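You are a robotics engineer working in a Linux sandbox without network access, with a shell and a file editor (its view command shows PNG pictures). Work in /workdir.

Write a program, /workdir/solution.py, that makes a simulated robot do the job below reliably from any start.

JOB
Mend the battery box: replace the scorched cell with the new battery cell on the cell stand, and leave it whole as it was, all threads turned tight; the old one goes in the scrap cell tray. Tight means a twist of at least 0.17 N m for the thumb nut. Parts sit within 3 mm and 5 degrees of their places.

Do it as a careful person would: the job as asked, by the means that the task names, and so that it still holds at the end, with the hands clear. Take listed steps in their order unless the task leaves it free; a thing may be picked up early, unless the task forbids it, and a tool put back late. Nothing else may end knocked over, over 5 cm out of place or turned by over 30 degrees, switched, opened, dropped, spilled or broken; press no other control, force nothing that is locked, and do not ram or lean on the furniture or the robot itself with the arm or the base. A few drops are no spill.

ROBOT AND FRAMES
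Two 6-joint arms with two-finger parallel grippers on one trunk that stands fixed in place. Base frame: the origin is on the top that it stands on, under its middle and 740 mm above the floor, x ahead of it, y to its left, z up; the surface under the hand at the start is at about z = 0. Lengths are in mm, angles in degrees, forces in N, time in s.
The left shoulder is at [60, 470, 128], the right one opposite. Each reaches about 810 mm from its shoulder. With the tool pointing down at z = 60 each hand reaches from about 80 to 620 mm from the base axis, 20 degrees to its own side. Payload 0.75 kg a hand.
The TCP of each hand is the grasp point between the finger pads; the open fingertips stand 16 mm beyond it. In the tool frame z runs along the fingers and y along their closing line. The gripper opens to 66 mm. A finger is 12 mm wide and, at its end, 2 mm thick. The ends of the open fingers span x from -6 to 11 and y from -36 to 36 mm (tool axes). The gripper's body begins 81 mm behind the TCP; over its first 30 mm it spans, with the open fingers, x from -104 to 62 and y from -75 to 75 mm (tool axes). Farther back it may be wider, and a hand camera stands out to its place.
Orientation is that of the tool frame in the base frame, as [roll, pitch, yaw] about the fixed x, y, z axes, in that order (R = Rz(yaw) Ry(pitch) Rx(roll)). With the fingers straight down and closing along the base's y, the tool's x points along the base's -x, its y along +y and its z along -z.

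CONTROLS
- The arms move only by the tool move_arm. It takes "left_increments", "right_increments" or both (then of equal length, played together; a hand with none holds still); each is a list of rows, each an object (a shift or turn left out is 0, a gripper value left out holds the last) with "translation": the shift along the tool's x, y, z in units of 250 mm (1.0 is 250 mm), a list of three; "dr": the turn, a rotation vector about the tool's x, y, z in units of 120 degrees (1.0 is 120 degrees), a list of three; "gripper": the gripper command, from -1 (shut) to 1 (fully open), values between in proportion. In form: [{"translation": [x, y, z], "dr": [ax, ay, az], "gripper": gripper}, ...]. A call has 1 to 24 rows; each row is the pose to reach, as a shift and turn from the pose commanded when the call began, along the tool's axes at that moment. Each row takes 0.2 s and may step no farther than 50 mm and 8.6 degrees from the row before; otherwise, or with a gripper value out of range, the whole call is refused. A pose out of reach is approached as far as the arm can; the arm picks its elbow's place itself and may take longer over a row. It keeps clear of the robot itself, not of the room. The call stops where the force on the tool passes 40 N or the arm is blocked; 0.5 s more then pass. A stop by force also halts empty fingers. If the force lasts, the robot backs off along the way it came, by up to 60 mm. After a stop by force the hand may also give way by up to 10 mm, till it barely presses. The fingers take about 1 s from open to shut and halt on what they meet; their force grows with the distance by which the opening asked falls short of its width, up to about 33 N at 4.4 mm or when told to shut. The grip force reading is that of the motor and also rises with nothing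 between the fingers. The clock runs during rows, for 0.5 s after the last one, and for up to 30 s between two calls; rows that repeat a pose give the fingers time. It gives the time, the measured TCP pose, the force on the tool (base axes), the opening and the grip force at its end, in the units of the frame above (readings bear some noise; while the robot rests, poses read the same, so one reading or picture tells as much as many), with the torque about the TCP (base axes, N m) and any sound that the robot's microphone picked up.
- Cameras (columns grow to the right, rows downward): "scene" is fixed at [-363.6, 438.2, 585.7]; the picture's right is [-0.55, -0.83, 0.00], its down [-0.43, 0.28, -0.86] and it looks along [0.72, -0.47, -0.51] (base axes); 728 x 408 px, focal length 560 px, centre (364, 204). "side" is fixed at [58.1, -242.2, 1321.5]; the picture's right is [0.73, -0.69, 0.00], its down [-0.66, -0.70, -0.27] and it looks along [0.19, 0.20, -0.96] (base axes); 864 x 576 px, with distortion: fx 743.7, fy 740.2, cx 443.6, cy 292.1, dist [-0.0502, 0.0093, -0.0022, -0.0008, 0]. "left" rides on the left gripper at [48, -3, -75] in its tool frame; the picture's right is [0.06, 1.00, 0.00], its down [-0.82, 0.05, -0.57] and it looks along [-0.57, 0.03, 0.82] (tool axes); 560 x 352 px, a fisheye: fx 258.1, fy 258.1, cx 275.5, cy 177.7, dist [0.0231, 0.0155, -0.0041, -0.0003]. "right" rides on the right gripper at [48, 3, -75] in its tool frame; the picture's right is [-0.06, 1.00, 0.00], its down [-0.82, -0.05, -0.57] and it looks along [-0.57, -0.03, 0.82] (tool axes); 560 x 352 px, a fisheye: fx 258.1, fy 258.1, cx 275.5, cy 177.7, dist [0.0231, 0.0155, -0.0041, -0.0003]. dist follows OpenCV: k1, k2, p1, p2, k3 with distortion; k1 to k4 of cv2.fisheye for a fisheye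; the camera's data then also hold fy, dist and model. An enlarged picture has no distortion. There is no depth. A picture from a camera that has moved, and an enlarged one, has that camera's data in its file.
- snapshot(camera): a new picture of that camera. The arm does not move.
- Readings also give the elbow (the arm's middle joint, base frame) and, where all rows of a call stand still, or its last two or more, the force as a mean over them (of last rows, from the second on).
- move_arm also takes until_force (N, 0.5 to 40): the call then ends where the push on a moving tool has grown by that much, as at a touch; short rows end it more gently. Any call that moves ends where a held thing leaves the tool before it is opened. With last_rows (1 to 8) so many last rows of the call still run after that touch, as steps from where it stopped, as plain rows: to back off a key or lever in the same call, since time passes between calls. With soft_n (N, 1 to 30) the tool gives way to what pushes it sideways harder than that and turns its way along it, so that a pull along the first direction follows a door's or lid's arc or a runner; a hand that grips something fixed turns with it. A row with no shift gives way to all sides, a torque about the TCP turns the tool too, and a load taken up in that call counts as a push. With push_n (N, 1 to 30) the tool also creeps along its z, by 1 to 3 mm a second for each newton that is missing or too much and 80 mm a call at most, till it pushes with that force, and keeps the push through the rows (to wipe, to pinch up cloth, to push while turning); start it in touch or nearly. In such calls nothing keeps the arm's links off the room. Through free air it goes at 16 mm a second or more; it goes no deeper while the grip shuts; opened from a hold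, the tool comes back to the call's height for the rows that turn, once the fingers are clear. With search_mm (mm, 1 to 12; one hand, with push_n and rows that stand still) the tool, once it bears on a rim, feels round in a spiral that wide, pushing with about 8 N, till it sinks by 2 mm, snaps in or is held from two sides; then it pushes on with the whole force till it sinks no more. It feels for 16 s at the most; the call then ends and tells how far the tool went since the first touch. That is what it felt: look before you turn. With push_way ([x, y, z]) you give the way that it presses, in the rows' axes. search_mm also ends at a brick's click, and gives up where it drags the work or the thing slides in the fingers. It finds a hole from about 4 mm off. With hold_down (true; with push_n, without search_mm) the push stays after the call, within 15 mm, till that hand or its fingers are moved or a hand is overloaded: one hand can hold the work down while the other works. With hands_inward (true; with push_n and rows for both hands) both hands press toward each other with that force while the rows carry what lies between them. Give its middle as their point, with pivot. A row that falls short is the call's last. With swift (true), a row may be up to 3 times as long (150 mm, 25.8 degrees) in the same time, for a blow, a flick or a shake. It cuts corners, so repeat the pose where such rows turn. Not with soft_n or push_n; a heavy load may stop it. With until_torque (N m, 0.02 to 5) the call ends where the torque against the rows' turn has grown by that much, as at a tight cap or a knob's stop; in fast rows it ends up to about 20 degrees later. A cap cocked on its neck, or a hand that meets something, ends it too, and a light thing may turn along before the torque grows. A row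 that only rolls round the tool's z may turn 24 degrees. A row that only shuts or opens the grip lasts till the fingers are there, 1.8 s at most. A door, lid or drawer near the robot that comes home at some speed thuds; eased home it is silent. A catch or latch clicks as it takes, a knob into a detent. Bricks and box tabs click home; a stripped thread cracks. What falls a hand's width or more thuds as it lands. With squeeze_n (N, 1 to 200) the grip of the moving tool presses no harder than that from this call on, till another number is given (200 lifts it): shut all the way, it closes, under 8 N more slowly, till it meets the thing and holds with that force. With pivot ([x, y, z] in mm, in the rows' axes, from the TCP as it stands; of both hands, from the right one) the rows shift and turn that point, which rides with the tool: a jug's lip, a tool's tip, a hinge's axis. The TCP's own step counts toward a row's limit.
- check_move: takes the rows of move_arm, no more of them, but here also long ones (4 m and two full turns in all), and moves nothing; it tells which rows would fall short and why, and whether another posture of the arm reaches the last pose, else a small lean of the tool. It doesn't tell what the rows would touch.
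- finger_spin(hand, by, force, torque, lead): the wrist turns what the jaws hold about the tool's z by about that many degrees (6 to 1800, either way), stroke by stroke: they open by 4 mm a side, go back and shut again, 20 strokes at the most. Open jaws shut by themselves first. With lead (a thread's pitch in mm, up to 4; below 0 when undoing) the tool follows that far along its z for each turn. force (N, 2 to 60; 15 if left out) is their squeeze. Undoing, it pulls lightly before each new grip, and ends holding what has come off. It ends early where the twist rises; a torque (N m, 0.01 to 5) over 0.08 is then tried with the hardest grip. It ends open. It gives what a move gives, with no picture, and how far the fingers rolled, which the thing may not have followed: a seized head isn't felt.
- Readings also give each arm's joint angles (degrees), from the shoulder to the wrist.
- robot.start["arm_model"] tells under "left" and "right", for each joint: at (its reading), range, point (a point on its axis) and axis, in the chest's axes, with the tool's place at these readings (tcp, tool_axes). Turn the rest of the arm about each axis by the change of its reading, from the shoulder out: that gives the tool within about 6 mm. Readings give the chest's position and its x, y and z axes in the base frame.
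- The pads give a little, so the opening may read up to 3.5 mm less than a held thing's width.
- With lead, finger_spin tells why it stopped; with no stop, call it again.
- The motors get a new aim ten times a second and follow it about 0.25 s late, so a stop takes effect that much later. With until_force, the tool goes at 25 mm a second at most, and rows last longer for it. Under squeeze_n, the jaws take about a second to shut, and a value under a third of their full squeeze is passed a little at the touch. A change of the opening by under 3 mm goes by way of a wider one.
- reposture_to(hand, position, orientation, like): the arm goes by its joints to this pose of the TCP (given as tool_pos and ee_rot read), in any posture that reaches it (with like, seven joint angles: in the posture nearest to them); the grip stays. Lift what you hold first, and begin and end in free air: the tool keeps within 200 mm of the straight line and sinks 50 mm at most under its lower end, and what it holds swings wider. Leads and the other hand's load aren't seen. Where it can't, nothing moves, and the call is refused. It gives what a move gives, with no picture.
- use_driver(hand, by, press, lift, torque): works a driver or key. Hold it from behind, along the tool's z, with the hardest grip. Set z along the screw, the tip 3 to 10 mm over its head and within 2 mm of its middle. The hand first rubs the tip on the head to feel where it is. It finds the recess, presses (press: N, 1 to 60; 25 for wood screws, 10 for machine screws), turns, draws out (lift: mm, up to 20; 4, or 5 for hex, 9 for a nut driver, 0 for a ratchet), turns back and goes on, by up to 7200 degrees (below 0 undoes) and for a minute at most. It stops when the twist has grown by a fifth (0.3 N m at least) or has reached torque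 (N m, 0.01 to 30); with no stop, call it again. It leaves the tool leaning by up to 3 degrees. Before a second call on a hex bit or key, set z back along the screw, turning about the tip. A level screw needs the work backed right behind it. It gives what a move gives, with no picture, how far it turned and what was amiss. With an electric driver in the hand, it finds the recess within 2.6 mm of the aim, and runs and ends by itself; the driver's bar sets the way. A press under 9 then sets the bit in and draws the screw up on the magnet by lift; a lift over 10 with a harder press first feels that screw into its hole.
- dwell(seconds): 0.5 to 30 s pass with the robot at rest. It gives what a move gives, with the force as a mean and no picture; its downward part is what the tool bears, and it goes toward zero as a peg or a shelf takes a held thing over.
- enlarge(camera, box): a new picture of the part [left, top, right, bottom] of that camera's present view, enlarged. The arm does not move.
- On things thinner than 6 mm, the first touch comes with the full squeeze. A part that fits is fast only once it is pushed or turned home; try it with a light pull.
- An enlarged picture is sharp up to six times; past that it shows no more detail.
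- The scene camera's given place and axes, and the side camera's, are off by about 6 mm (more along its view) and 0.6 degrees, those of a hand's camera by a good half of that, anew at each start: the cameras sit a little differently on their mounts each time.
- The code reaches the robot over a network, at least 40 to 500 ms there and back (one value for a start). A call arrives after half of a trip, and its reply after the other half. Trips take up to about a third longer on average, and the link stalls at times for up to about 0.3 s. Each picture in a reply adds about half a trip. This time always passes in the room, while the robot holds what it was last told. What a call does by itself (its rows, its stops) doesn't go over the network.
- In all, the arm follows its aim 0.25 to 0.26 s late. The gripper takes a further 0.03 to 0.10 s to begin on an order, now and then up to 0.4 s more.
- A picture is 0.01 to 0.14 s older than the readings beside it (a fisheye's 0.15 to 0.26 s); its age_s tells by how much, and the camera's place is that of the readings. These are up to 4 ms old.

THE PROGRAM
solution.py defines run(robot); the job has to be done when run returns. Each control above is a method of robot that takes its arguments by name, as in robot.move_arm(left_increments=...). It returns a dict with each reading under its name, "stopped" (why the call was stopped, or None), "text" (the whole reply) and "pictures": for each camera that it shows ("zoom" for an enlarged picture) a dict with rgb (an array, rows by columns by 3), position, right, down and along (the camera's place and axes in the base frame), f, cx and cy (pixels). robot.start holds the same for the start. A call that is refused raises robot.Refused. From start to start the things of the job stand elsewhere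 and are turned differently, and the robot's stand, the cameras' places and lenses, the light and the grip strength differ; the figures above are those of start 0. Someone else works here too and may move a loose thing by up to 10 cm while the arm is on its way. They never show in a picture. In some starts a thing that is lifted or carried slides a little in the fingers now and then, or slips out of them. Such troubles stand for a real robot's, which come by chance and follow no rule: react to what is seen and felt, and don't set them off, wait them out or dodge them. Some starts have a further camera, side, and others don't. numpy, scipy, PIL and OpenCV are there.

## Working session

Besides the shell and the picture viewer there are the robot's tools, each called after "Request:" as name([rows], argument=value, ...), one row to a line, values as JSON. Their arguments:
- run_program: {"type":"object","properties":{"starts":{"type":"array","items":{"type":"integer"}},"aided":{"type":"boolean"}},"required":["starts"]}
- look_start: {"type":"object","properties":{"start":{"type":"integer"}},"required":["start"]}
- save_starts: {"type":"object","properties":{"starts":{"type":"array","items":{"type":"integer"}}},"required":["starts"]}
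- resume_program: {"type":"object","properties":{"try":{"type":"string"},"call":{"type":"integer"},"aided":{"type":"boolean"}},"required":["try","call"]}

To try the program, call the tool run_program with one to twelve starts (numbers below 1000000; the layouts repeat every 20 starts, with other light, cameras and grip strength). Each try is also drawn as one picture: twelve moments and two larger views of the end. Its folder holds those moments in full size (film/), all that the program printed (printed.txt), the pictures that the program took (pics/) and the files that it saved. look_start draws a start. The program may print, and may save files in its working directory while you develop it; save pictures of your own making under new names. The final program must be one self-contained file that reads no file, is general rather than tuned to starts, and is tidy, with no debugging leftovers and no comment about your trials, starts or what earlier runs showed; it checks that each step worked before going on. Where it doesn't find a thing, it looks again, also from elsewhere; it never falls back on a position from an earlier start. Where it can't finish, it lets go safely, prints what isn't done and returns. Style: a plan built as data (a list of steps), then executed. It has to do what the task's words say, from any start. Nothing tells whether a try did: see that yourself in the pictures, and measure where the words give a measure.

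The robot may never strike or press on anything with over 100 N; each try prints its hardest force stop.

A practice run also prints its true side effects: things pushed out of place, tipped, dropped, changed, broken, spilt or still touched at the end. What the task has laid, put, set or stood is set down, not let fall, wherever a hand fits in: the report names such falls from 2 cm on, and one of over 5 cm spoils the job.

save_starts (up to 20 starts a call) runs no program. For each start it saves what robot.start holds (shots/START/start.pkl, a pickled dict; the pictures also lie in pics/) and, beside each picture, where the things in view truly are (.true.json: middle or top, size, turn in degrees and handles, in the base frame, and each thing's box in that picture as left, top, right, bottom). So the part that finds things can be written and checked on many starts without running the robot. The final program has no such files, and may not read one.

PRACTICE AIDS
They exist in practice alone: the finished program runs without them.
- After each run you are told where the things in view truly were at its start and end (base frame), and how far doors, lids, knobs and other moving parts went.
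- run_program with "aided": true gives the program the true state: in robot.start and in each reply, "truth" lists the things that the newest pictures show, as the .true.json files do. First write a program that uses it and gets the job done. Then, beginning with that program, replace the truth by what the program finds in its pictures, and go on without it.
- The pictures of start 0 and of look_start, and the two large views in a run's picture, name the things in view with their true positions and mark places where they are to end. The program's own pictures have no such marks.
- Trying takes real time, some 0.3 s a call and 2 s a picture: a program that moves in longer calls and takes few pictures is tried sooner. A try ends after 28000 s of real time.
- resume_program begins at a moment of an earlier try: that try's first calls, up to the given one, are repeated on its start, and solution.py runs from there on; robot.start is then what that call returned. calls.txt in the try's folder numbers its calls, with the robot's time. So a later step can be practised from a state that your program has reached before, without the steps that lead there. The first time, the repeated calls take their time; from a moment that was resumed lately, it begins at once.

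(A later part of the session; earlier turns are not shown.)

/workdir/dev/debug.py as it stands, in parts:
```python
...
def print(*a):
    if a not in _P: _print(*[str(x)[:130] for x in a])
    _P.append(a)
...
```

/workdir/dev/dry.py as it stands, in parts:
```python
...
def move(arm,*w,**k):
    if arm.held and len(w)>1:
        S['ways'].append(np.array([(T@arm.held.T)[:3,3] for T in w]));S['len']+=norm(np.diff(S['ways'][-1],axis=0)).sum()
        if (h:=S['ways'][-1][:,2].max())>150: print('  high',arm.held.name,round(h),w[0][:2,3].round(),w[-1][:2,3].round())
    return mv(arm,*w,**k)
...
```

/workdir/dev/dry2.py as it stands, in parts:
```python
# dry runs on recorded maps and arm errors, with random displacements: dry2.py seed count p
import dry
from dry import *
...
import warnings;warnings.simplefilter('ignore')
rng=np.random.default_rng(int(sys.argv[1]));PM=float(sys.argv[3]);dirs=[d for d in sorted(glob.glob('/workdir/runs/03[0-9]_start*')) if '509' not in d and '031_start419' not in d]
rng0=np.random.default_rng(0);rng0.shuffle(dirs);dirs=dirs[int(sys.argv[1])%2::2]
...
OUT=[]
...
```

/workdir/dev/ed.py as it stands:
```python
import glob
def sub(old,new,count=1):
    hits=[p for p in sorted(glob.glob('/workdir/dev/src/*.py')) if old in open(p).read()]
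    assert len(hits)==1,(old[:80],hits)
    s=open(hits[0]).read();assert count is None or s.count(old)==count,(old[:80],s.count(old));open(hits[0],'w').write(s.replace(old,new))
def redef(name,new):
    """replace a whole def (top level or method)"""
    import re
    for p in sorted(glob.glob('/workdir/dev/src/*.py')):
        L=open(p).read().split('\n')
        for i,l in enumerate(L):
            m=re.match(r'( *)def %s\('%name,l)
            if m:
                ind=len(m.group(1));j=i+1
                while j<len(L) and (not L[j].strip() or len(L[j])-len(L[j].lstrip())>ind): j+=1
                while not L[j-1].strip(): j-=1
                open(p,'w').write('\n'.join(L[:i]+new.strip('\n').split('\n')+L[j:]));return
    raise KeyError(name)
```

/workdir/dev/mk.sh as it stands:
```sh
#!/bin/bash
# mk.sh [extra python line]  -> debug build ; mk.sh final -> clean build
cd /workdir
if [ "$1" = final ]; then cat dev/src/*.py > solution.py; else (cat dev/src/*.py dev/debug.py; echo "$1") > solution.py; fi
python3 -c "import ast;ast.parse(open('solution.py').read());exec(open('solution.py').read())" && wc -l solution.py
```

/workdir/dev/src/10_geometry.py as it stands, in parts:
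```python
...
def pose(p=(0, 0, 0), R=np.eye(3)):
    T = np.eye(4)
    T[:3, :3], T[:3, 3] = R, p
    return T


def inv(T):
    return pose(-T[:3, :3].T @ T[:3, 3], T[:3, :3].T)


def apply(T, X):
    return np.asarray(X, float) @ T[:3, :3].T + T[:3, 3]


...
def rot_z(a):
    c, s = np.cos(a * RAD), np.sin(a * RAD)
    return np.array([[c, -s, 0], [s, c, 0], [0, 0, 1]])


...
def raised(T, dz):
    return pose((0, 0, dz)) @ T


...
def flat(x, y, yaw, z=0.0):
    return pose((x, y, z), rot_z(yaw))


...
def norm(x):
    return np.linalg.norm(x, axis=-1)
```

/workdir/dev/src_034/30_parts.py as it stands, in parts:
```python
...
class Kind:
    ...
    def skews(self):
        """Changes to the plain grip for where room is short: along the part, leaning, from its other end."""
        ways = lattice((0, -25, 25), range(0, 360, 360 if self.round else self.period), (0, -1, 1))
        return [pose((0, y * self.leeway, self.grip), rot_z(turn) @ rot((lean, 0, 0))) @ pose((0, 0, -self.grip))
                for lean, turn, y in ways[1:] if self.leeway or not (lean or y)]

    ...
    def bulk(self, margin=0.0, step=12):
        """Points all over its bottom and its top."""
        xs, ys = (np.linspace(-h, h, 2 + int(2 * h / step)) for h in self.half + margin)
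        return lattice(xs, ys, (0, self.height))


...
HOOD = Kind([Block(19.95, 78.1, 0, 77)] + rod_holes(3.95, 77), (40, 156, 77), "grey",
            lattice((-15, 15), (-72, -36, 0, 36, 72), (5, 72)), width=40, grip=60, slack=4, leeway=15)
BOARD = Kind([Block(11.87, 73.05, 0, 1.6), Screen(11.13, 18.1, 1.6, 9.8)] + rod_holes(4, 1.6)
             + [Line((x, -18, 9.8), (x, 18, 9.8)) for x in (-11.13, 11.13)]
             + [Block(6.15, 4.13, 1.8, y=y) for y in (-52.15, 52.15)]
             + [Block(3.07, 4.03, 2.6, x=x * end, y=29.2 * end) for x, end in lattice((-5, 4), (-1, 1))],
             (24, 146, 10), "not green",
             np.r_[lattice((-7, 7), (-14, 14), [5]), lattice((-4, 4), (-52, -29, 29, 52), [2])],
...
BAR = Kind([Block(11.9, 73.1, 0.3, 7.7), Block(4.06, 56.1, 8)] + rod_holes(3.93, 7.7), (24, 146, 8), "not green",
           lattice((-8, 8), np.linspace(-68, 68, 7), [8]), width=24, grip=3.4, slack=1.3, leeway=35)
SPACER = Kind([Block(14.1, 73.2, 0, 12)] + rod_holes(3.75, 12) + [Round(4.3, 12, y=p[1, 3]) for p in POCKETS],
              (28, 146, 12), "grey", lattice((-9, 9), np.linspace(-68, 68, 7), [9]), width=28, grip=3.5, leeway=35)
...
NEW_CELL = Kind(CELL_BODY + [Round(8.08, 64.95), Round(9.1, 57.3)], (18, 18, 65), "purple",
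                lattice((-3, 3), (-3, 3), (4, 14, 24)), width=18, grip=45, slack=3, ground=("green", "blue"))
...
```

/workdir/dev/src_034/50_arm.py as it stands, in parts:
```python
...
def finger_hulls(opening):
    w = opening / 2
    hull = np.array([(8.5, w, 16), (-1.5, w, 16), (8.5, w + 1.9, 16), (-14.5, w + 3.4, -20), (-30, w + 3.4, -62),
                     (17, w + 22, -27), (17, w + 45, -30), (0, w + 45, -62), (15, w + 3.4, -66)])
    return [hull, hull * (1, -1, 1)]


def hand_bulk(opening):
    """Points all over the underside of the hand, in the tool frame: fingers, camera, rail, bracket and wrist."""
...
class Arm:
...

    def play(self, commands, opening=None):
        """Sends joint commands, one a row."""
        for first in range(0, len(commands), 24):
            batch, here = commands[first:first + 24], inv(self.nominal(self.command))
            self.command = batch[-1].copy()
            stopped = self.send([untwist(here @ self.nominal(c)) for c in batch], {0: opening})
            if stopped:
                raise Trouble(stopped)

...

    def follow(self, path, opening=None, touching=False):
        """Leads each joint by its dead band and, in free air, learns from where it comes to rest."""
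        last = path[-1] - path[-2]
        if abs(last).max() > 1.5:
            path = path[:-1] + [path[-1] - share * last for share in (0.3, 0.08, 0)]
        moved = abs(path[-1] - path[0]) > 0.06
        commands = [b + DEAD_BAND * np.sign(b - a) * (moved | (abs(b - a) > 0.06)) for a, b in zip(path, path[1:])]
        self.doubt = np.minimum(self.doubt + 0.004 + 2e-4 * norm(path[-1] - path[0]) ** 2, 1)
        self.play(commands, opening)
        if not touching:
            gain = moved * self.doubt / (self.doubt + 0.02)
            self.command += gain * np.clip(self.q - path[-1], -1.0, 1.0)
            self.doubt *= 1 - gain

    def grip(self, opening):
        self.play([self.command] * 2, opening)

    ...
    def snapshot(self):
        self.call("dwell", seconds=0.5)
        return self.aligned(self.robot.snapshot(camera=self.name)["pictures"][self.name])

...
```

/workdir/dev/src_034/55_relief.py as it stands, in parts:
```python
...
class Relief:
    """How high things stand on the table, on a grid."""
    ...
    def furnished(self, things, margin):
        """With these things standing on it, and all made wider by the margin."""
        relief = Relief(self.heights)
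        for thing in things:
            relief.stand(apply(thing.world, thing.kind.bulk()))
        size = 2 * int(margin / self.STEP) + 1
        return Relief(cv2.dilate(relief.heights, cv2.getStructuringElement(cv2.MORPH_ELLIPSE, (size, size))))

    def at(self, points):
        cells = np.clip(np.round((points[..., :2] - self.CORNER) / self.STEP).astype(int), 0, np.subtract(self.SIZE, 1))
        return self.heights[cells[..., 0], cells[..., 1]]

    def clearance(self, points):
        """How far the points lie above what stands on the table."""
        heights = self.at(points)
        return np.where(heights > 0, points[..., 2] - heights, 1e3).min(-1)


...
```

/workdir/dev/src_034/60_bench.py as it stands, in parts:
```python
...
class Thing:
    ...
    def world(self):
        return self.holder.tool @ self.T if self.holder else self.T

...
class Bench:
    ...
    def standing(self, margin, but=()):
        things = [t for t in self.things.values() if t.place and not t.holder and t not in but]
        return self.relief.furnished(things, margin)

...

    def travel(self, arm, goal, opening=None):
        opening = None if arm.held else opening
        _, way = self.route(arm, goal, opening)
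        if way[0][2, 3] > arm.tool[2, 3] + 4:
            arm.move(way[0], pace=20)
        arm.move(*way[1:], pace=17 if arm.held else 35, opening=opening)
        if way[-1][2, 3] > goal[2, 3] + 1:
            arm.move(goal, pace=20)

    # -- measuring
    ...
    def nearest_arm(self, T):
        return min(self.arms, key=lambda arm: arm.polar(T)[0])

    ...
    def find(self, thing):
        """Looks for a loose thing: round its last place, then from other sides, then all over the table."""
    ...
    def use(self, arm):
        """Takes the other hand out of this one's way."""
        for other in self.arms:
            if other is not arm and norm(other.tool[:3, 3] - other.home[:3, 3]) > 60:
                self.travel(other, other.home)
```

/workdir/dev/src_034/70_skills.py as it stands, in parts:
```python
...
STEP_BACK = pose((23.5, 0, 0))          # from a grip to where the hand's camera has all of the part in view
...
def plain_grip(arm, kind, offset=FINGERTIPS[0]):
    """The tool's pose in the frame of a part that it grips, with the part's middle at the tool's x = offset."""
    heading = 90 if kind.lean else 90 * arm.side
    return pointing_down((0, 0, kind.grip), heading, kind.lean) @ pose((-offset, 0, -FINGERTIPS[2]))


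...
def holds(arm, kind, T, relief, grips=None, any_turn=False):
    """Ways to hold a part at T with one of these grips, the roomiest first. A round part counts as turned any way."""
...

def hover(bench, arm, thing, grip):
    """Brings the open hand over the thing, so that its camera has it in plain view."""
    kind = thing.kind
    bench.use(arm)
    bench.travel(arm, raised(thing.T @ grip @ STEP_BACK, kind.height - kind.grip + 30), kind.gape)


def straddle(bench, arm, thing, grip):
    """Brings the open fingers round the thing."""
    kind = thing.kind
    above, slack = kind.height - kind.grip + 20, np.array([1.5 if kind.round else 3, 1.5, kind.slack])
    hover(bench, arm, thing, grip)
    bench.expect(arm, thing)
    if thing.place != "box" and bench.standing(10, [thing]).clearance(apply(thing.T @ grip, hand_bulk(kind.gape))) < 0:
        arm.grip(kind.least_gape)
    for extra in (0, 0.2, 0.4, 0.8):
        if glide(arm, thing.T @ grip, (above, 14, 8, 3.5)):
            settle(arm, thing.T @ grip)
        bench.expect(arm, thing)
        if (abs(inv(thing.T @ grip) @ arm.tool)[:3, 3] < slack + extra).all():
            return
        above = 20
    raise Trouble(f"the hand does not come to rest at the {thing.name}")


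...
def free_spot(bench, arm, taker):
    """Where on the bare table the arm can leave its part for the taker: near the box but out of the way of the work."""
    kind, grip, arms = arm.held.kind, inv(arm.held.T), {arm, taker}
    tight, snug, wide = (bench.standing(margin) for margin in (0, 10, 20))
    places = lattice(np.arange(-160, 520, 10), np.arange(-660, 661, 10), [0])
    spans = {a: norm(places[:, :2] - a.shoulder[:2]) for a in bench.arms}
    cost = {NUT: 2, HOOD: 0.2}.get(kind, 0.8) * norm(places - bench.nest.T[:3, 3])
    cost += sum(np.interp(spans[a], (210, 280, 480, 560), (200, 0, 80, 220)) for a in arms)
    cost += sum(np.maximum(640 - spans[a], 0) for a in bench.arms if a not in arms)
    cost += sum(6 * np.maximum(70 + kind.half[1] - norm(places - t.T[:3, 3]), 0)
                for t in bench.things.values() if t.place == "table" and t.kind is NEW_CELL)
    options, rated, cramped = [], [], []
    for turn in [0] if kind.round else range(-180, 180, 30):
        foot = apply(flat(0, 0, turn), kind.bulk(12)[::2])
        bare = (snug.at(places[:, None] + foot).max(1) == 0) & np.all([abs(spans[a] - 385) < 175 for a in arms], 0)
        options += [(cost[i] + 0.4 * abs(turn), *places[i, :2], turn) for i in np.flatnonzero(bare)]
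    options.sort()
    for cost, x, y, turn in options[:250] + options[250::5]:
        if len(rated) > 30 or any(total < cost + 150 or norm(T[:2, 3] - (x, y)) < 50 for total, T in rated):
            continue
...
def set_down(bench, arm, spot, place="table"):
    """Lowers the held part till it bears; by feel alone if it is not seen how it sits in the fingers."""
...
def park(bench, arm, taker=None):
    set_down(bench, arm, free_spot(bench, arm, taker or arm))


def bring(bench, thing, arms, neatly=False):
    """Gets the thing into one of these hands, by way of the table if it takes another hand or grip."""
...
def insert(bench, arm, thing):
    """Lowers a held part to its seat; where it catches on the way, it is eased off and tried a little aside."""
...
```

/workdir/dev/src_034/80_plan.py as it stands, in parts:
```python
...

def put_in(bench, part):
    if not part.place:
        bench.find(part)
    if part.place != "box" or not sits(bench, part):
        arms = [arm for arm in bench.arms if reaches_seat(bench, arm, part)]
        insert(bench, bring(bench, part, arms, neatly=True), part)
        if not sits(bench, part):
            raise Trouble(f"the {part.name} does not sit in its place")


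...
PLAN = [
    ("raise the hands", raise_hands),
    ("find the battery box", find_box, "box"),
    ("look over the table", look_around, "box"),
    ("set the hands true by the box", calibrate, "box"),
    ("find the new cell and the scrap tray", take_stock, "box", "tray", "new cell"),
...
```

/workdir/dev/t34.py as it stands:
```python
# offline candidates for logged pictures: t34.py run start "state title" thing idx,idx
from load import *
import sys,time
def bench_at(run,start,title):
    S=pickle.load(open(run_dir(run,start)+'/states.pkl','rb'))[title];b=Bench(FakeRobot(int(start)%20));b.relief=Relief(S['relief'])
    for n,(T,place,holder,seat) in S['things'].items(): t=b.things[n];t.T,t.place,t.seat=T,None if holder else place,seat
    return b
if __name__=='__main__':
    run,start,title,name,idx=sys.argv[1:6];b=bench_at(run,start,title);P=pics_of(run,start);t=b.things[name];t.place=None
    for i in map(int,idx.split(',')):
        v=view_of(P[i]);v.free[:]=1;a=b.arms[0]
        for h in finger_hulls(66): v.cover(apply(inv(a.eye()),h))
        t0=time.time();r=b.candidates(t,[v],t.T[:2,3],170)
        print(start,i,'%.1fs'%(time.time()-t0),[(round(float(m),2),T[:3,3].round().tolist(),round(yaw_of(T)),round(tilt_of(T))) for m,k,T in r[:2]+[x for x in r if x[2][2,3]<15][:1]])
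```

Request:
run_program(starts=[810,811], aided=true)

```text
start 810: the program ran to its end; ended at 1637 s after 968 calls; force stops 0; side effects: none; picture: runs/036_start810/film.png
truly, at the start (base frame, mm): battery cell middle [155.0, -224.0, 33.0], turned 30.0 degrees; battery hood middle [210.0, -40.0, 63.0], turned -90.0 degrees; thumb nut middle [210.0, 26.0, 109.0], turned -90.0 degrees; thumb nut middle [210.0, -106.0, 109.0], turned -90.0 degrees; scrap cell tray top [190.0, 290.0, 3.0], turned -90.0 degrees; battery box leaflet middle [477.0, -81.0, 133.0], turned -92.0 degrees; cell carrier middle [210.0, -40.0, 60.0], turned -90.0 degrees; scrap cell tray middle [190.0, 290.0, 15.0], turned -90.0 degrees; cell stand middle [150.0, -280.0, 9.0], turned -90.0 degrees
truly, at the end (base frame, mm): battery cell middle [210.0, -63.0, 45.0], turned 54.0 degrees; battery hood middle [210.0, -40.0, 63.0], turned -90.0 degrees; thumb nut middle [211.0, 26.0, 109.0], turned 67.0 degrees; thumb nut middle [210.0, -106.0, 109.0], turned 162.0 degrees; scrap cell tray top [190.0, 290.0, 3.0], turned -90.0 degrees; scrap cell tray middle [190.0, 290.0, 15.0], turned -90.0 degrees; cell stand middle [150.0, -280.0, 9.0], turned -90.0 degrees
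Done: the cell is replaced, the box closed and both nuts are tight.
t 1636.7 calls 968 pics 154

start 811: the program ran to its end; ended at 1757 s after 996 calls; force stops 0; side effects: none; picture: runs/036_start811/film.png
truly, at the start (base frame, mm): battery cell middle [78.0, -137.0, 33.0], turned -86.0 degrees; battery hood middle [210.0, -90.0, 63.0], turned -90.0 degrees; thumb nut middle [210.0, -24.0, 109.0], turned -90.0 degrees; thumb nut middle [210.0, -156.0, 109.0], turned -90.0 degrees; scrap cell tray top [190.0, 240.0, 3.0], turned -90.0 degrees; battery box leaflet middle [395.0, -146.0, 133.0], turned -85.0 degrees; cell carrier middle [210.0, -90.0, 60.0], turned -90.0 degrees; scrap cell tray middle [190.0, 240.0, 15.0], turned -90.0 degrees; cell stand middle [150.0, -330.0, 9.0], turned -90.0 degrees; steel weight middle [-65.0, 110.0, 10.0], turned -92.0 degrees
truly, at the end (base frame, mm): battery cell middle [210.0, -112.0, 45.0], turned -87.0 degrees; battery hood middle [211.0, -89.0, 63.0], turned -90.0 degrees; thumb nut middle [211.0, -24.0, 109.0], turned -18.0 degrees; thumb nut middle [210.0, -156.0, 109.0], turned -21.0 degrees; scorched cell middle [191.0, 239.0, 37.0], turned -130.0 degrees; scrap cell tray top [190.0, 240.0, 3.0], turned -90.0 degrees; cell stand middle [150.0, -330.0, 9.0], turned -90.0 degrees; scrap cell tray middle [190.0, 240.0, 15.0], turned -90.0 degrees; battery box leaflet middle [395.0, -146.0, 133.0], turned -85.0 degrees
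put back the spacer: the spacer is not seen where it should be
Done: the cell is replaced, the box closed and both nuts are tight.
t 1756.8 calls 996 pics 158
```

```bash
cd /workdir; cat > solution.py <<'EOF'
def run(robot):
    print(robot.start["text"][:1500])
    for c in ("scene","side","right"):
        try:
            r=robot.snapshot(camera=c)
            if c=="scene": print([(t.get("name"),t.get("middle")) for t in r.get("truth",[])] if isinstance(r.get("truth"),list) else r.get("truth"))
        except robot.Refused as e: print(e)
    robot.enlarge(camera="scene",box=[380,40,660,300])
EOF
sed -n 586,597p runs/035_start810/calls.txt
```

```text
586 996.1 s dwell
587 996.3 s enlarge
588 998.5 s move_arm
589 1000.1 s move_arm
590 1001.5 s move_arm
591 1003.0 s move_arm
592 1004.3 s move_arm
593 1005.7 s move_arm
594 1007.8 s move_arm
595 1009.5 s move_arm
596 1010.7 s dwell
597 1010.9 s enlarge
```

Request:
resume_program(try="035_start810", call=589, aided=true)

```text
start 810: the program ran to its end; ended at 1001 s after 4 calls; force stops 1, the hardest at 45 N; side effects: none; picture: runs/037_start810/film.png
truly, at the start (base frame, mm): battery cell middle [155.0, -224.0, 33.0], turned 30.0 degrees; battery hood middle [210.0, -40.0, 63.0], turned -90.0 degrees; thumb nut middle [210.0, 26.0, 109.0], turned -90.0 degrees; thumb nut middle [210.0, -106.0, 109.0], turned -90.0 degrees; scrap cell tray top [190.0, 290.0, 3.0], turned -90.0 degrees; battery box leaflet middle [477.0, -81.0, 133.0], turned -92.0 degrees; cell carrier middle [210.0, -40.0, 60.0], turned -90.0 degrees; scrap cell tray middle [190.0, 290.0, 15.0], turned -90.0 degrees; cell stand middle [150.0, -280.0, 9.0], turned -90.0 degrees
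truly, at the end (base frame, mm): battery cell middle [210.0, 6.0, 45.0], turned -90.0 degrees; battery cell middle [210.0, -17.0, 45.0], turned -90.0 degrees; battery cell middle [210.0, -40.0, 45.0], turned -90.0 degrees; battery cell middle [211.0, -63.0, 45.0], turned 52.0 degrees; battery cell middle [211.0, -87.0, 45.0], turned -90.0 degrees; cell spacer middle [-38.0, -230.0, 6.0], turned -85.0 degrees; contact bar middle [338.0, -358.0, 4.0], turned -90.0 degrees; protection board middle [288.0, -279.0, 5.0], turned -90.0 degrees; battery hood middle [7.0, -188.0, 39.0], turned -90.0 degrees; thumb nut middle [248.0, 120.0, 8.0], turned 38.0 degrees; thumb nut middle [118.0, -150.0, 8.0], turned -86.0 degrees; scorched cell middle [190.0, 289.0, 37.0], turned -130.0 degrees; scrap cell tray top [190.0, 290.0, 3.0], turned -90.0 degrees; cell stand middle [150.0, -280.0, 9.0], turned -90.0 degrees; cell carrier middle [210.0, -40.0, 60.0], turned -90.0 degrees; scrap cell tray middle [190.0, 290.0, 15.0], turned -90.0 degrees
t: 1000.1
left_tool_pos: [267.2, 451.4, 310.8]
left_ee_rot: [-177.0, 1.2, 177.3]
left_wrist_force: [0.0, -0.2, 0.8]
left_moment: [-0.02, 0.01, 0.04]
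left_grip_width: 37.8
left_finger_force: 0.0
left_joint angles: [2.3, -27.0, 0.0, 99.9, 3.1, 105.9, 0.4]
left_elbow: [-23.2, 472.8, 421.8]
right_tool_pos: [-32.2, -253.3, 95.7]
right_ee_rot: [179.6, -1.2, -83.5]
right_wrist_force: [1.0, -3.2, -1.8]
right_moment: [0.11, 0.03, -0.16]
right_grip_width: 48.0
right_finger_force: 0.4
right_joint angles: [112.5, -16.4, 0.0, 133.6, 0.8, 63.9, 15.5]
right_elbow: [71.0, -496.2, 433.1]
right joints allow a turn about the tool's z of: [160.0, -190.0]
chest position: [-0.2, -0.1, 127.8]
chest axes: [[1.0, 0.0, 0.0], [0.0, 1.0, 0.0], [0.0, 0.0, 1.0]]
stops so far: 1, the hardest at 45 N
stopped in row 5 (right hand): the force on the tool passed its limit at 45 N (the readings are from after the stop); the commanded pose is now the measured one
[('battery cell', None), ('battery cell', None), ('battery cell', None), ('battery cell', None), ('battery cell', None), ('cell spacer', None), ('contact bar', None), ('protection board', None), ('battery hood', None), ('thumb nut', None), ('thumb nut', None), ('scrap cell tray', None), ('cell stand', None), ('cell carrier', None), ('scrap cell tray', None), ('steel weight', None)]
```

```bash
cd /workdir; cp dev/final_035.py solution.py; ls runs/037_start810/pics runs/037_start810/film; python3 - <<'EOF'
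import cv2,glob,numpy as np
fs=sorted(glob.glob('runs/037_start810/pics/*.png'))[-4:]
ims=[cv2.imread(f) for f in fs];print(fs,[i.shape for i in ims])
ims=[cv2.resize(i,None,fx=min(760/i.shape[1],520/i.shape[0]),fy=min(760/i.shape[1],520/i.shape[0])) for i in ims]
c=np.zeros((1040,1520,3),np.uint8)
for k,i in enumerate(ims): c[k//2*520:k//2*520+i.shape[0],k%2*760:k%2*760+i.shape[1]]=i
cv2.imwrite('v/a.png',c)
EOF
```

```text
runs/037_start810/film:
00_0s.png
01_41s.png
02_75s.png
03_119s.png
04_170s.png
05_242s.png
06_340s.png
07_485s.png
08_670s.png
09_784s.png
10_917s.png
11_1001s.png

runs/037_start810/pics:
646_scene.json
646_scene.png
647_side.json
647_side.png
648_right.json
648_right.png
649_zoom.json
649_zoom.png
['runs/037_start810/pics/646_scene.png', 'runs/037_start810/pics/647_side.png', 'runs/037_start810/pics/648_right.png', 'runs/037_start810/pics/649_zoom.png'] [(408, 728, 3), (576, 864, 3), (352, 560, 3), (408, 728, 3)]
```

View /workdir/v/a.png

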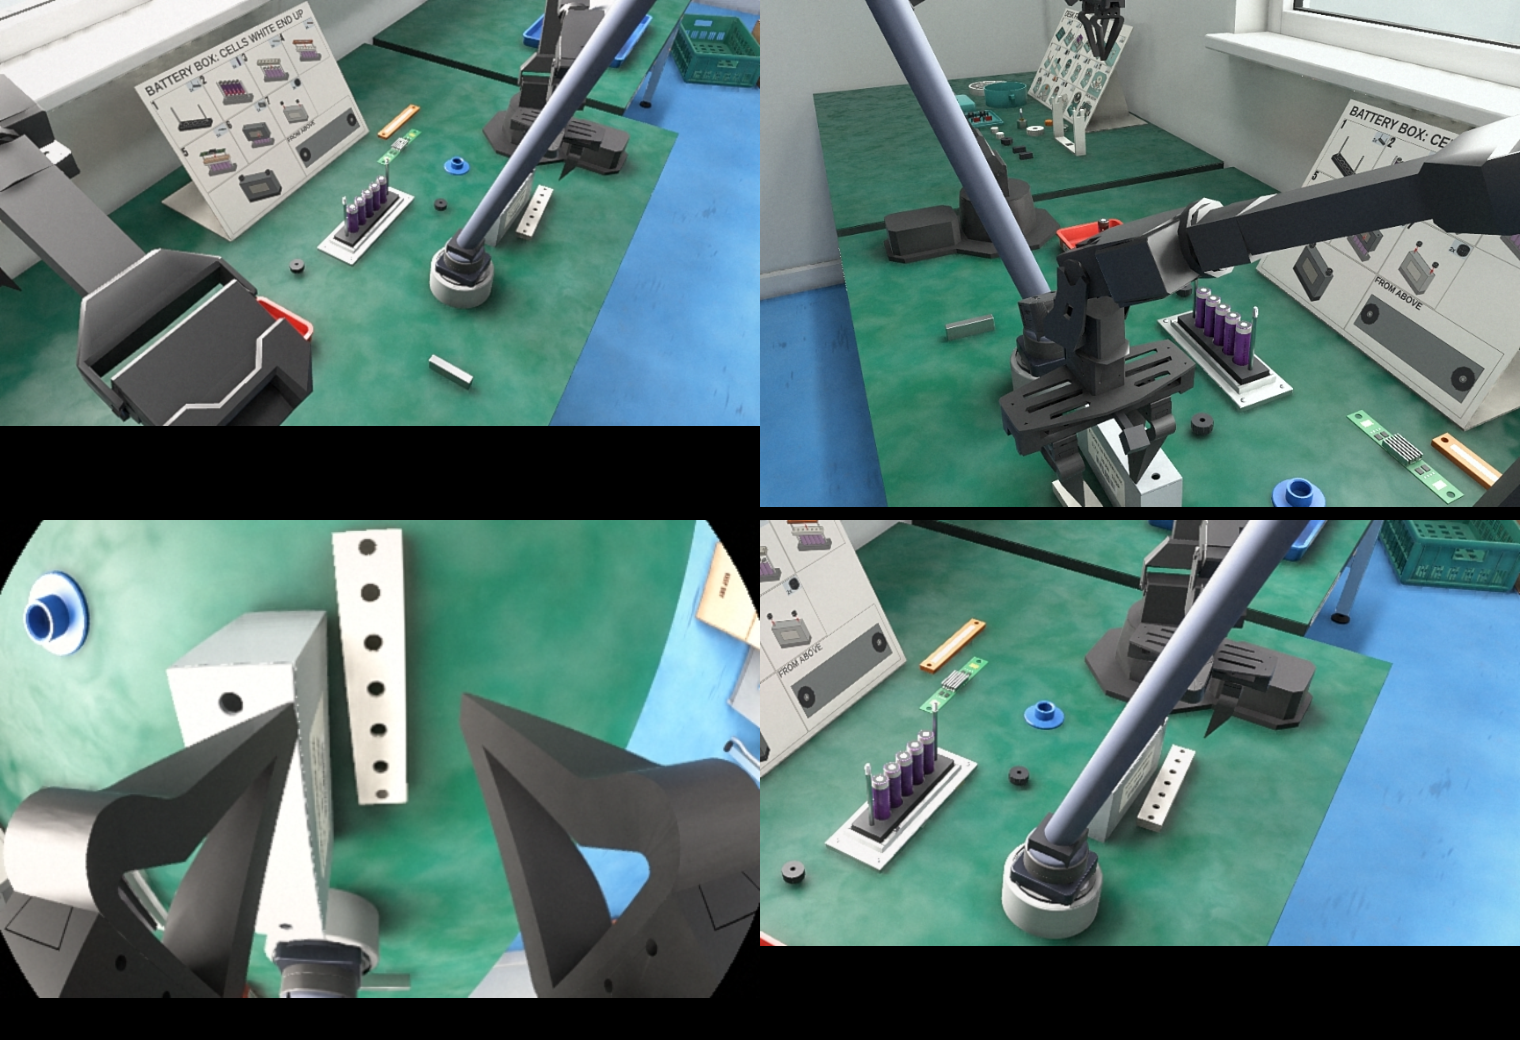

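```bash
cd /workdir/dev; cat load.py | head -40; sed -i "s#if '509' not in d and#if os.path.exists(d+'/states.pkl') and '509' not in d and#; s#^import dry\$#import dry,os#" dry2.py; cat > t47.py <<'EOF'
# how often a moved part has no free grip
from load import *
from t34 import bench_at
import os,sys,collections,warnings;warnings.simplefilter('ignore')
rng=np.random.default_rng(int(sys.argv[1]))
dirs=[d for d in sorted(glob.glob('/workdir/runs/03[1-9]_start*')) if os.path.exists(d+'/states.pkl')]
def dense(op):
    h=finger_hulls(op)[0];P=np.vstack([h]+[h[i]+t*(h[j]-h[i]) for i in range(9) for j in range(i) for t in (.25,.5,.75)])
    return np.vstack([P,P*(1,-1,1),hand_bulk(op)])
def depth(t,P):
    X=apply(inv(t.T),P);return np.minimum((t.kind.half-abs(X[:,:2])).min(1),t.kind.height-X[:,2]).max()
out=[]
for d in dirs[int(sys.argv[1])%2::2]:
    run,st=int(d.split('/')[-1][:3]),int(d.split('start')[-1])
    for ti,name in (('put back the spacer','spacer'),('put back the contact bar','bar'),('put back the board','board')):
        try: b=bench_at(run,st,ti)
        except KeyError: continue
        t=b.things[name];T0=t.T.copy();R=b.standing(0,[t])
        if t.place!='table': continue
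        for k in range(4):
            for _ in range(40):
                T=pose(rng.uniform(50,100)*rot_z(rng.uniform(0,360))[:,0])@T0@flat(0,0,rng.uniform(-10,10))
                if R.at(apply(T,t.kind.bulk(2))).max()==0: break
            else: continue
            t.T=T;kind=t.kind
            ways=[h for a in b.arms for h in holds(a,kind,T,R,[s@plain_grip(a,kind) for s in [pose(),*kind.skews()]])]
            if not ways: print(run,st,name,T[:2,3].round(),'NOREACH');out.append((run,st,ti,name,T,'noreach',0));continue
            ways.sort(key=lambda w:((w.overlap+20)*(1+(w.rank>0)+2*(w.arm.side<0)),w.rank));h=ways[0]
            P=apply(h.T@h.grip,dense(kind.least_gape));by=''
            if h.overlap:
                hand=apply(h.T@h.grip,hand_bulk(kind.least_gape))
                by='+'.join([o.name for o in b.things.values() if o.place and o is not t and Relief(0*R.heights).furnished([o],0).clearance(hand)<0]+['relief']*int(b.relief.clearance(hand)<0))
                print(run,st,name,T[:2,3].round(),'rank',h.rank,'overlap %.0f'%h.overlap,'min %.0f'%min(w.overlap for w in ways),by,'hood depth %.0f'%depth(b.things['hood'],P),flush=True)
            out.append((run,st,ti,name,T,by,h.overlap))
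print(len(out),collections.Counter(o[5] for o in out))
pickle.dump(out,open('/tmp/t47_%s.pkl'%sys.argv[1],'wb'))
EOF
(timeout 560 python3 t47.py 0 > /tmp/a0.txt 2>&1 &) ; timeout 560 python3 t47.py 1 > /tmp/a1.txt 2>&1; sleep 10; tail -n 70 /tmp/a1.txt | cut -c1-400; tail -1 /tmp/a0.txt
```

```text
import glob,pickle,numpy as np
np.set_printoptions(precision=2,suppress=True,linewidth=190)
for _f in sorted(glob.glob('/workdir/dev/src/*.py')): exec(compile(open(_f).read(),_f,'exec'))
class FakeRobot:
    def __init__(s,n): s.start=pickle.load(open(f'/workdir/shots/{n}/start.pkl','rb'))
def fake_arm(n=10,h='right'):
    r=FakeRobot(n);return Arm(r,h,Belief(),dict(r.start))
import json
def truth_of(n):
    T={}
    for f in glob.glob(f'/workdir/shots/{n}/**/*.true.json',recursive=True):
        j=json.load(open(f));j=j if isinstance(j,list) else j.get('things',j)
        for t in j:
            t.setdefault('centre',t.get('top'));T[t['name']]=t
    return T
def run_dir(run,start): return glob.glob(f'/workdir/runs/{int(run):03d}_start{start}')[0]
def pics_of(run,start): return pickle.load(open(run_dir(run,start)+'/pics.pkl','rb'))
def view_of(e):
    v=View(dict(e['cam'],rgb=cv2.imdecode(e['jpg'],1)[:,:,::-1]));v.T=e['T'];v.free=cv2.imdecode(e['free'],0);return v
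KINDS={n:k for n,k,_ in INVENTORY}
31 403 spacer [-137. -140.] rank 0 overlap 1142 min 718 relief hood depth -102
31 403 spacer [ -11. -135.] rank 1 overlap 67 min 67 hood+relief hood depth 11
31 406 spacer [ -44. -234.] rank 1 overlap 33 min 33 hood hood depth 8
31 406 spacer [ -47. -166.] rank 0 overlap 124 min 124 hood+relief hood depth 19
31 406 bar [ 267. -306.] rank 0 overlap 7 min 0 board hood depth -160
31 406 board [ 249. -279.] rank 0 overlap 10 min 0 carrier hood depth -138
31 410 spacer [-150. -137.] rank 15 overlap 534 min 534 relief hood depth -38
31 410 board [ 325. -233.] rank 0 overlap 980 min 699 relief hood depth -214
31 413 spacer [ 382. -405.] rank 0 overlap 14 min 0 bar hood depth -334
32 507 spacer [ 218. -491.] NOREACH
32 518 board [175. 251.] rank 0 overlap 27 min 27 hood hood depth -2
32 518 board [325. 222.] rank 8 overlap 20 min 20 relief hood depth -140
33 509 spacer [-142. -303.] rank 0 overlap 1147 min 718 relief hood depth -76
33 509 bar [ 355. -308.] rank 0 overlap 20 min 0 relief hood depth -229
33 509 board [ 307. -207.] rank 0 overlap 10 min 0 carrier hood depth -178
33 509 board [ 311. -173.] rank 0 overlap 10 min 0 carrier hood depth -185
33 603 spacer [ -30. -142.] rank 1 overlap 47 min 47 hood+relief hood depth -4
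33 603 spacer [-142. -152.] rank 0 overlap 916 min 718 relief hood depth -105
33 607 spacer [ 507. -569.] rank 15 overlap 353 min 353 relief hood depth -482
33 607 spacer [ 526. -617.] rank 0 overlap 1865 min 1865 relief hood depth -509
33 607 spacer [ 513. -541.] rank 0 overlap 1147 min 1147 relief hood depth -495
36 811 bar [  -7. -197.] rank 0 overlap 102 min 91 hood hood depth 20
204 Counter({'': 182, 'relief': 10, 'hood+relief': 3, 'hood': 3, 'carrier': 3, 'board': 1, 'bar': 1, 'noreach': 1})
226 Counter({'': 187, 'relief': 20, 'carrier': 7, 'hood': 3, 'carrier+spacer+bar': 2, 'nest+carrier+spacer': 1, 'nest+carrier': 1, 'carrier+spacer+bar+relief': 1, 'nest': 1, 'carrier+new cell+cell 0': 1, 'carrier+relief': 1, 'hood+relief': 1})
```

```bash
cd /workdir/dev; cat > /tmp/e.py <<'EOF'
from ed import *
redef('hover','''def hover(bench, arm, thing, grip):
    """Brings the open hand over the thing, so that its camera has it in plain view; warily where room is short."""
    kind, G = thing.kind, thing.T @ grip
    above = raised(G @ STEP_BACK, kind.height - kind.grip + 30)
    bench.use(arm)
    if thing.place != "box" and bench.standing(10, [thing]).clearance(apply(G, hand_bulk(kind.gape))) < 0:
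        bench.travel(arm, above, kind.least_gape, until_force=15)
    else:
        bench.travel(arm, above, kind.gape)
''')
sub('''    if thing.place != "box" and bench.standing(10, [thing]).clearance(apply(thing.T @ grip, hand_bulk(kind.gape))) < 0:
        arm.grip(kind.least_gape)
''','')
sub('''    def travel(self, arm, goal, opening=None):
''','''    def travel(self, arm, goal, opening=None, **descent):
''')
sub('''            arm.move(goal, pace=20)
''','''            arm.move(goal, pace=20, **descent)
''')
sub('def play(self, commands, opening=None):','def play(self, commands, opening=None, **options):')
sub('for c in batch], {0: opening})','for c in batch], {0: opening}, **options)')
sub('def follow(self, path, opening=None, touching=False):','def follow(self, path, opening=None, touching=False, **options):')
sub('        self.play(commands, opening)\n','        self.play(commands, opening, **options)\n')
sub('''    cost += sum(6 * np.maximum(70 + kind.half[1] - norm(places - t.T[:3, 3]), 0)
                for t in bench.things.values() if t.place == "table" and t.kind is NEW_CELL)
''','''    shunned = [NEW_CELL] + [SPACER, BAR, BOARD] * (kind is HOOD)        # a tall part bars the hand from a low one
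    cost += sum(6 * np.maximum(70 + kind.half[1] - norm(places - t.T[:3, 3]), 0)
                for t in bench.things.values() if t.place == "table" and t.kind in shunned)
''')
sub('''def put_in(bench, part):
    if not part.place:
        bench.find(part)
''','''def uncover(bench, part):
    """Sets the hood aside if it stands where the hand has to go for the part."""
    hood = bench.things["hood"]
    in_the_way = hood.place in (None, "hand")
    if hood.place == part.place == "table":
        relief = Relief(np.zeros(Relief.SIZE)).furnished([hood], 0)
        in_the_way = min((way.overlap for arm in bench.arms for way in holds(arm, part.kind, part.T, relief)), default=0)
    if in_the_way and part is not hood:
        park(bench, bring(bench, hood, bench.arms))


def put_in(bench, part):
    if not part.place:
        bench.find(part)
    uncover(bench, part)
''')
EOF
PYTHONPATH=. python3 /tmp/e.py; cat src/*.py | awk 'length>120'; cat dry.py | head -60; cat debug.py
```

```text
        in_the_way = min((way.overlap for arm in bench.arms for way in holds(arm, part.kind, part.T, relief)), default=0)
# dry run of the plan with ideal kinematics and no vision
from t24 import *
import load,sys,traceback
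G=vars(load);S=dict(t=0,calls=0,pics=0,w=24,spin=0,top=0)
class Refused(Exception): pass
def call(s,control,**k):
    S['calls']+=1;S['t']+=.8;r={'stopped':None,'text':''}
    if control=='move_arm':
        rows=k[s.name+'_increments'];S['t']+=.2*len(rows);assert 1<=len(rows)<=24
        X=np.array([np.zeros(6)]+[np.r_[np.multiply(x['translation'],250),np.multiply(x['dr'],120)] for x in rows]);D=np.array([untwist(inv(twist(a))@twist(b)) for a,b in zip(X,X[1:])])
        if norm(D[:,:3]).max()>50 or any((norm(d[3:])>8.6) and (norm(d[3:5])>.01 or abs(d[5])>24) for d in D): print('  REFUSED',norm(D[:,:3]).max(),norm(D[:,3:]).max())
        d=s.command-s.q;s.q=s.q+np.sign(d)*np.maximum(abs(d)-DEAD_BAND,0)
        for x in rows:
            if 'gripper' in x: s.readings[s.name+'_grip_width']=max((x['gripper']+1)*33,S['w']-1.1);S['tw']=0
        if 'until_torque' in k:
            S['spin']+=1
            if S['spin']%10==0: r['stopped']='torque'
        S['tw']=S.get('tw',0)+abs(d[5])*(s.opening<24);s.readings[s.name+'_moment']=[0,0,.12+min(.01*S['tw'],.4)]
    return r
Arm.call=call
class V:
    T=np.eye(4)
    def probe(s,c,X): m=np.ones(X.shape[:-1],bool);k=m.copy();k[1]=0;return m,k
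def pic(s,*a): S['pics']+=1;S['calls']+=2;S['t']+=1.5;return V()
Arm.picture=pic;Bench.measure=lambda *a:True
st=G['straddle']
def straddle(b,a,t,*x,**k): S['w']=t.kind.width;return st(b,a,t,*x,**k)
G['straddle']=straddle
pr=G['press']
def press(a,T,h): pr(a,T,[max(x,0) for x in h if x>-3]);return True
G['press']=press
mv=Arm.move
def move(arm,*w,**k):
    if arm.held and len(w)>1:
        S['ways'].append(np.array([(T@arm.held.T)[:3,3] for T in w]));S['len']+=norm(np.diff(S['ways'][-1],axis=0)).sum()
        if (h:=S['ways'][-1][:,2].max())>150: print('  high',arm.held.name,round(h),w[0][:2,3].round(),w[-1][:2,3].round())
    return mv(arm,*w,**k)
Arm.move=move
ims=[]
if __name__=='__main__':
  for n in (map(int,sys.argv[1].split(',')) if len(sys.argv)>1 else range(20)):
    S.update(t=0,calls=0,pics=0,spin=0,top=0,ways=[],len=0);b=fake_bench(n);b.robot.Refused=Refused;t0=time.time()
    for nm in('left nut','right nut'): b.things[nm].T=at_height(b.things[nm].T,HOOD_TOP)
    for a in b.arms: a.forget_command()
    G['ATTEMPTS']=1
    try: ok=all(attempt(b,*step) for step in PLAN[5:12]);H=b.standing(0).heights;ok=ok and all(attempt(b,*step) for step in PLAN[12:])
    except Exception: ok=False;traceback.print_exc()
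    print(n,ok,'t %.0f'%S['t'],S['calls'],S['pics'],'len %d cpu %d'%(S['len'],time.time()-t0),flush=True)
    im=cv2.applyColorMap(np.uint8(np.clip(H/280*255,0,255)),cv2.COLORMAP_TURBO);im[H==0]=255;im=cv2.resize(im,None,fx=5,fy=5,interpolation=0)
    for w in S['ways']:
        for p in w: cv2.circle(im,(int((p[1]+755)/2),int((p[0]+305)/2)),2,(0,0,0) if p[2]<45 else (255,0,255),-1)
    ims.append(im[430:50:-1,675:20:-1])
  mosaic(ims,3,600,labels=sys.argv[1].split(',') if len(sys.argv)>1 else list(range(20)))


# ======== development wrapper ========
import pickle, time, traceback, sys
np.set_printoptions(precision=1, suppress=True, linewidth=200)
_LOG=[];_PICS=[];_B={};_depth=[0]
def _t(): return _B['b'].arms[0].readings['t'] if 'b' in _B else 0
def _log(*a):
    _LOG.append('%6.1f c%-4d'%(_t(),_B.get('calls',0))+'  '*_depth[0]+' '.join(str(x) for x in a))
_TN={'hood':'battery hood','board':'board','bar':'bar','spacer':'spacer','new cell':'battery cell','scorched cell':'scorched','left nut':'nut','right nut':'nut','carrier':'carrier','tray':'tray','box':'battery hood'}
def _truth(th):
    c=apply(th.world,(0,0,th.kind.height/2+4*(th.name=='carrier')));L=[t for t in _B.get('truth') or [] if _TN.get(th.name,'?') in t['name'] and 'centre' in t]
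    if not L: return ''
    t=min(L,key=lambda t:norm(c-t['centre']))
    if th.name=='box': _B['off']=np.r_[(c-t['centre'])[:2],0]
    return 'TRUE %s tilt %s yaw %s d %s'%(np.array(t['centre']),t.get('tilt'),t.get('yaw'),c-_B.get('off',0)-t['centre'])
class _Robot:
    def __init__(s,r): s._r=r;s.start=r.start;s.Refused=r.Refused
    def __getattr__(s,n):
        def f(**k):
            r=getattr(s._r,n)(**k);_B['calls']=_B.get('calls',0)+1
            if r.get('pictures'): _B['truth']=r.get('truth')
            ex=[l for l in r['text'].split('\n') if any(w in l.lower() for w in('sound','thud','crack','click','heard'))]
            ex+=[l for l in r['text'].split('\n') if 'out of reach' in l]
            if r.get('t',0)>globals().get('T_CAP',2700): raise SystemError('cap')
            if ex or r.get('stopped'): _log('!!',n,r.get('stopped'),ex)
            return r
        return f
_vi=View.__init__
def _view_init(s,p):
    _vi(s,p);s.n=len(_PICS);_PICS.append(dict(jpg=cv2.imencode('.jpg',s.rgb[:,:,::-1],[1,92])[1],fits=[],tag='',cam={k:v for k,v in p.items() if k!='rgb'},view=s))
    if len(_PICS)>1: _close(_PICS[-2])
def _close(e):
    v=e.pop('view',None)
    if v is not None: e['free']=cv2.imencode('.png',v.free)[1];e['T']=v.T
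View.__init__=_view_init
_fi=Fit.__init__;_F=[]
def _fit_init(s,view,*a,**k):
    _fi(s,view,*a,**k);_F.append(s);del _F[:-4]
Fit.__init__=_fit_init
_ab=Belief.absorb
def _absorb(s,H,fit,*a): _B['fit']=fit;_ab(s,H,fit,*a)
Belief.absorb=_absorb
_me=Bench.measure
def _measure(s,arm,th,view,*a,**k):
    _F.clear();_B['fit']=None;r=_me(s,arm,th,view,*a,**k);e=_PICS[view.n];e['tag']+=' '+th.name+('' if r else '!')
    f=_B['fit'] or max(_F,key=lambda f:f.support)
    e['fits'].append(view.pixels(apply(f.T,f.visible(f.T)[0])).astype(np.float16))
    e.setdefault('cases',[]).append(dict(name=th.name,place=th.place,start=f.start,covs=[x.cov for x in _F],screens=[(t.name,inv(view.T)@t.world) for t in s.things.values() if t.place and t is not th],ok=r))
    _log('p%d'%view.n,arm.name[0],th.name,th.place,'ok' if r else 'FAIL','/'.join('%.2f'%x.support for x in _F),'n%d'%f.count,f.shift,'at',th.world[:3,3],'tilt %.1f'%tilt_of(th.world),('in %s'%th.T[:3,3] if th.holder else ''),_truth(th))
    return r
Bench.measure=_measure
_mv=Arm.move
def _move(s,*w,**k):
    try: _mv(s,*w,**k)
    finally: _log('mv',s.name[0],w[-1][:3,3],'h%.0f'%heading_of(w[-1]),'err',s.tool[:3,3]-w[-1][:3,3],'F%.1f'%s.push,'o%.1f'%s.opening,('top %.0f'%max(x[2,3] for x in w) if len(w)>1 else ''),'T' if k.get('touching') else '')
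Arm.move=_move
_ro=Arm.roll
def _roll(s,angle,*a,**k):
    r=_ro(s,angle,*a,**k);_log('roll %.0f q6 %.0f'%(angle,s.q[5]),s.tool[:3,3],'M%.2f F%.1f o%.1f g%.0f'%(s.torque,s.push,s.opening,s.readings[s.name+'_finger_force']));return r
Arm.roll=_roll
def _trace(f,name):
    def g(*a,**k):
        _log('>',name,*[x.name for x in a if hasattr(x,'name')]);_depth[0]+=1
        try: return f(*a,**k)
        except Trouble as e:
            if not hasattr(e,'seen'): e.seen=1;_log('TROUBLE',e)
            raise
        finally: _depth[0]-=1
    return g
for _n in 'straddle take_hold let_go draw_out set_down rock pick_up insert sight_rods unscrew run_down twist_tight press sits'.split():
    if _n in globals(): globals()[_n]=_trace(globals()[_n],_n)
for _n in ("find","find_in","identify"): setattr(Bench,_n,_trace(getattr(Bench,_n),_n))
_st=straddle
def straddle(b,a,t,g):
    if t.place!='box': h=apply(t.T@g,hand_bulk(t.kind.least_gape));_log('hold',untwist(inv(plain_grip(a,t.kind))@g),'overlap %.0f'%np.maximum(b.standing(0,[t]).at(h)-h[:,2],0).sum())
    return _st(b,a,t,g)
_ca=Bench.candidates
def _cand(s,th,*a):
    r=_ca(s,th,*a);_log('cands',[(round(float(m),2),th.kind.lies.index(k),T[:3,3].round().tolist(),round(yaw_of(T)),round(tilt_of(T))) for m,k,T in r[:3]]);return r
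Bench.candidates=_cand
_print=print;_P=[]
def print(*a):
    if a not in _P: _print(*[str(x)[:130] for x in a])
    _P.append(a)
_at=attempt;_STATES={}
def _state(b):
    return dict(calls=_B.get('calls',0),cov=b.belief.cov.copy(),relief=b.relief.heights.copy(),arms=[(a.errors.copy(),a.mount,a.command.copy()) for a in b.arms],off=_B.get('off',0),
        things={n:(t.T,t.place,t.holder and t.holder.name,t.seat) for n,t in b.things.items()},standing=b.standing(0).heights)
def attempt(b,title,*a):
    _B['b']=b;_STATES[title]=_state(b);_log('==',title,'cpu %.0f'%time.process_time());r=_at(b,title,*a);_save()
    if title==globals().get('STOP_AFTER'): raise SystemError('stop')
    return r
def _save():
    open('log.txt','w').write('\n'.join(_LOG)+'\n')
_run=run
def run(robot):
    try: _run(_Robot(robot))
    except SystemError: pass
    except Exception: _log(traceback.format_exc());print(traceback.format_exc()[-120:])
    finally:
        _STATES['end']=_state(_B['b']);_save()
        for e in _PICS:_close(e)
        pickle.dump(_PICS,open('pics.pkl','wb'));pickle.dump(_STATES,open('states.pkl','wb'));print('t',_t(),'calls',_B['calls'],'pics',len(_PICS))
```

```bash
cd /workdir/dev; cat > /tmp/e.py <<'EOF'
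from ed import *
redef('uncover','''def uncover(bench, part):
    """Sets the hood aside if it stands where the hand has to go for the part."""
    hood = bench.things["hood"]
    in_the_way = hood.place in (None, "hand")
    if hood.place == part.place == "table":
        relief = Relief(np.zeros(Relief.SIZE)).furnished([hood], 0)
        ways = [way for arm in bench.arms for way in holds(arm, part.kind, part.T, relief)]
        in_the_way = ways and all(way.overlap for way in ways)
    if in_the_way and part is not hood:
        park(bench, bring(bench, hood, bench.arms))
''')
EOF
PYTHONPATH=. python3 /tmp/e.py; cat src/*.py | awk 'length>120'; grep -h hood\  /tmp/a0.txt | grep -E "[0-9] hood(\+| hood)" ; python3 - <<'EOF'
s=open('/workdir/dev/dry2.py').read()
if 'PARKHOOD' not in s:
    s=s.replace("OUT=[]\n","OUT=[]\n_pk=G['park']\ndef park(b,a,*x):\n    t=a.held;p=t.world[:2,3].round();_pk(b,a,*x)\n    if sys._getframe(1).f_code.co_name=='uncover': OUT.append('PARKHOOD %s->%s'%(p,t.T[:2,3].round()))\nG['park']=park\n_sr=G['straddle']\ndef straddle(b,a,t,g):\n    if t.place=='table':\n        h=apply(t.T@g,hand_bulk(t.kind.least_gape));o=np.maximum(b.standing(0,[t]).at(h)-h[:,2],0).sum()\n        if o>0: OUT.append('overlap %s %.0f'%(t.name,o))\n    return _sr(b,a,t,g)\nG['straddle']=straddle\n",1)
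    open('/workdir/dev/dry2.py','w').write(s)
EOF
(timeout 560 python3 dry2.py 0 0 0 "31/403:spacer:-11,-135,0" "31/406:spacer:-44,-234,0" "31/406:spacer:-47,-166,0" "32/518:board:175,251,0" > /tmp/a0b.txt 2>&1 &); timeout 560 python3 dry2.py 0 0 0 "33/603:spacer:-30,-142,0" "36/811:bar:-7,-197,0" "36/810:spacer:-38,-230,5" "36/810:spacer:-38,-190,0"; sleep 20; cat /tmp/a0b.txt
```

```text
32 517 board [  -7. -174.] rank 0 overlap 27 min 27 hood hood depth 9
32 517 board [ -12. -158.] rank 0 overlap 59 min 27 hood hood depth 10
36 810 spacer [ -56. -196.] rank 0 overlap 60 min 28 hood hood depth 16
36 810 spacer [ -67. -160.] rank 0 overlap 50 min 28 hood+relief hood depth 7
33 603 True 0 
36 811 True 0 PARKHOOD [ -60. -210.]->[ 240. -300.] []
36 810 True 0 PARKHOOD [  10. -190.]->[ 160. -210.] []
36 810 True 0 PARKHOOD [  10. -190.]->[ 160. -210.] []
31 403 True 0 PARKHOOD [  60. -190.]->[ 170. -210.] []
31 406 True 0 PARKHOOD [  10. -190.]->[ 340. -470.] []
31 406 True 0 PARKHOOD [  10. -190.]->[ 340. -470.] overlap spacer 35 []
32 518 True 0 PARKHOOD [ 90. 190.]->[ 40. 190.] []
```

```bash
cd /workdir/dev; cat > x_crowd.py <<'EOF'
def _crowd(bench, hood):
    for nm in ("spacer","bar","board"):
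        p=bench.things[nm];R=bench.standing(10,[hood,p])
        for dx,dy in ((48,0),(-48,0),(48,30),(-48,30),(48,-30),(-48,-30)):
            spot=p.T@pose((dx,dy,0))
            if R.at(apply(spot,HOOD.bulk())).max()==0 and any(holds(a,HOOD,hood.T,R) and holds(a,HOOD,spot,R) and not holds(a,HOOD,spot,R)[0].overlap for a in [bench.nearest_arm(hood.T)]):
                set_down(bench,bring(bench,hood,[bench.nearest_arm(hood.T)]),spot);print("crowded",nm,dx,dy)
                if bench.nest.T[0,3]>290: globals()['uncover']=lambda *a:0;print("no uncover")
                return
    print("no crowding");raise SystemError
PLAN.insert(14,("crowd",_crowd,"hood"));STOP_AFTER="put back the hood"
EOF
./mk.sh "$(cat x_crowd.py)"; nohup nice python3 dry2.py 2 30 0.5 > /tmp/dry2.txt 2>&1 &
```

```text
1932 solution.py
```

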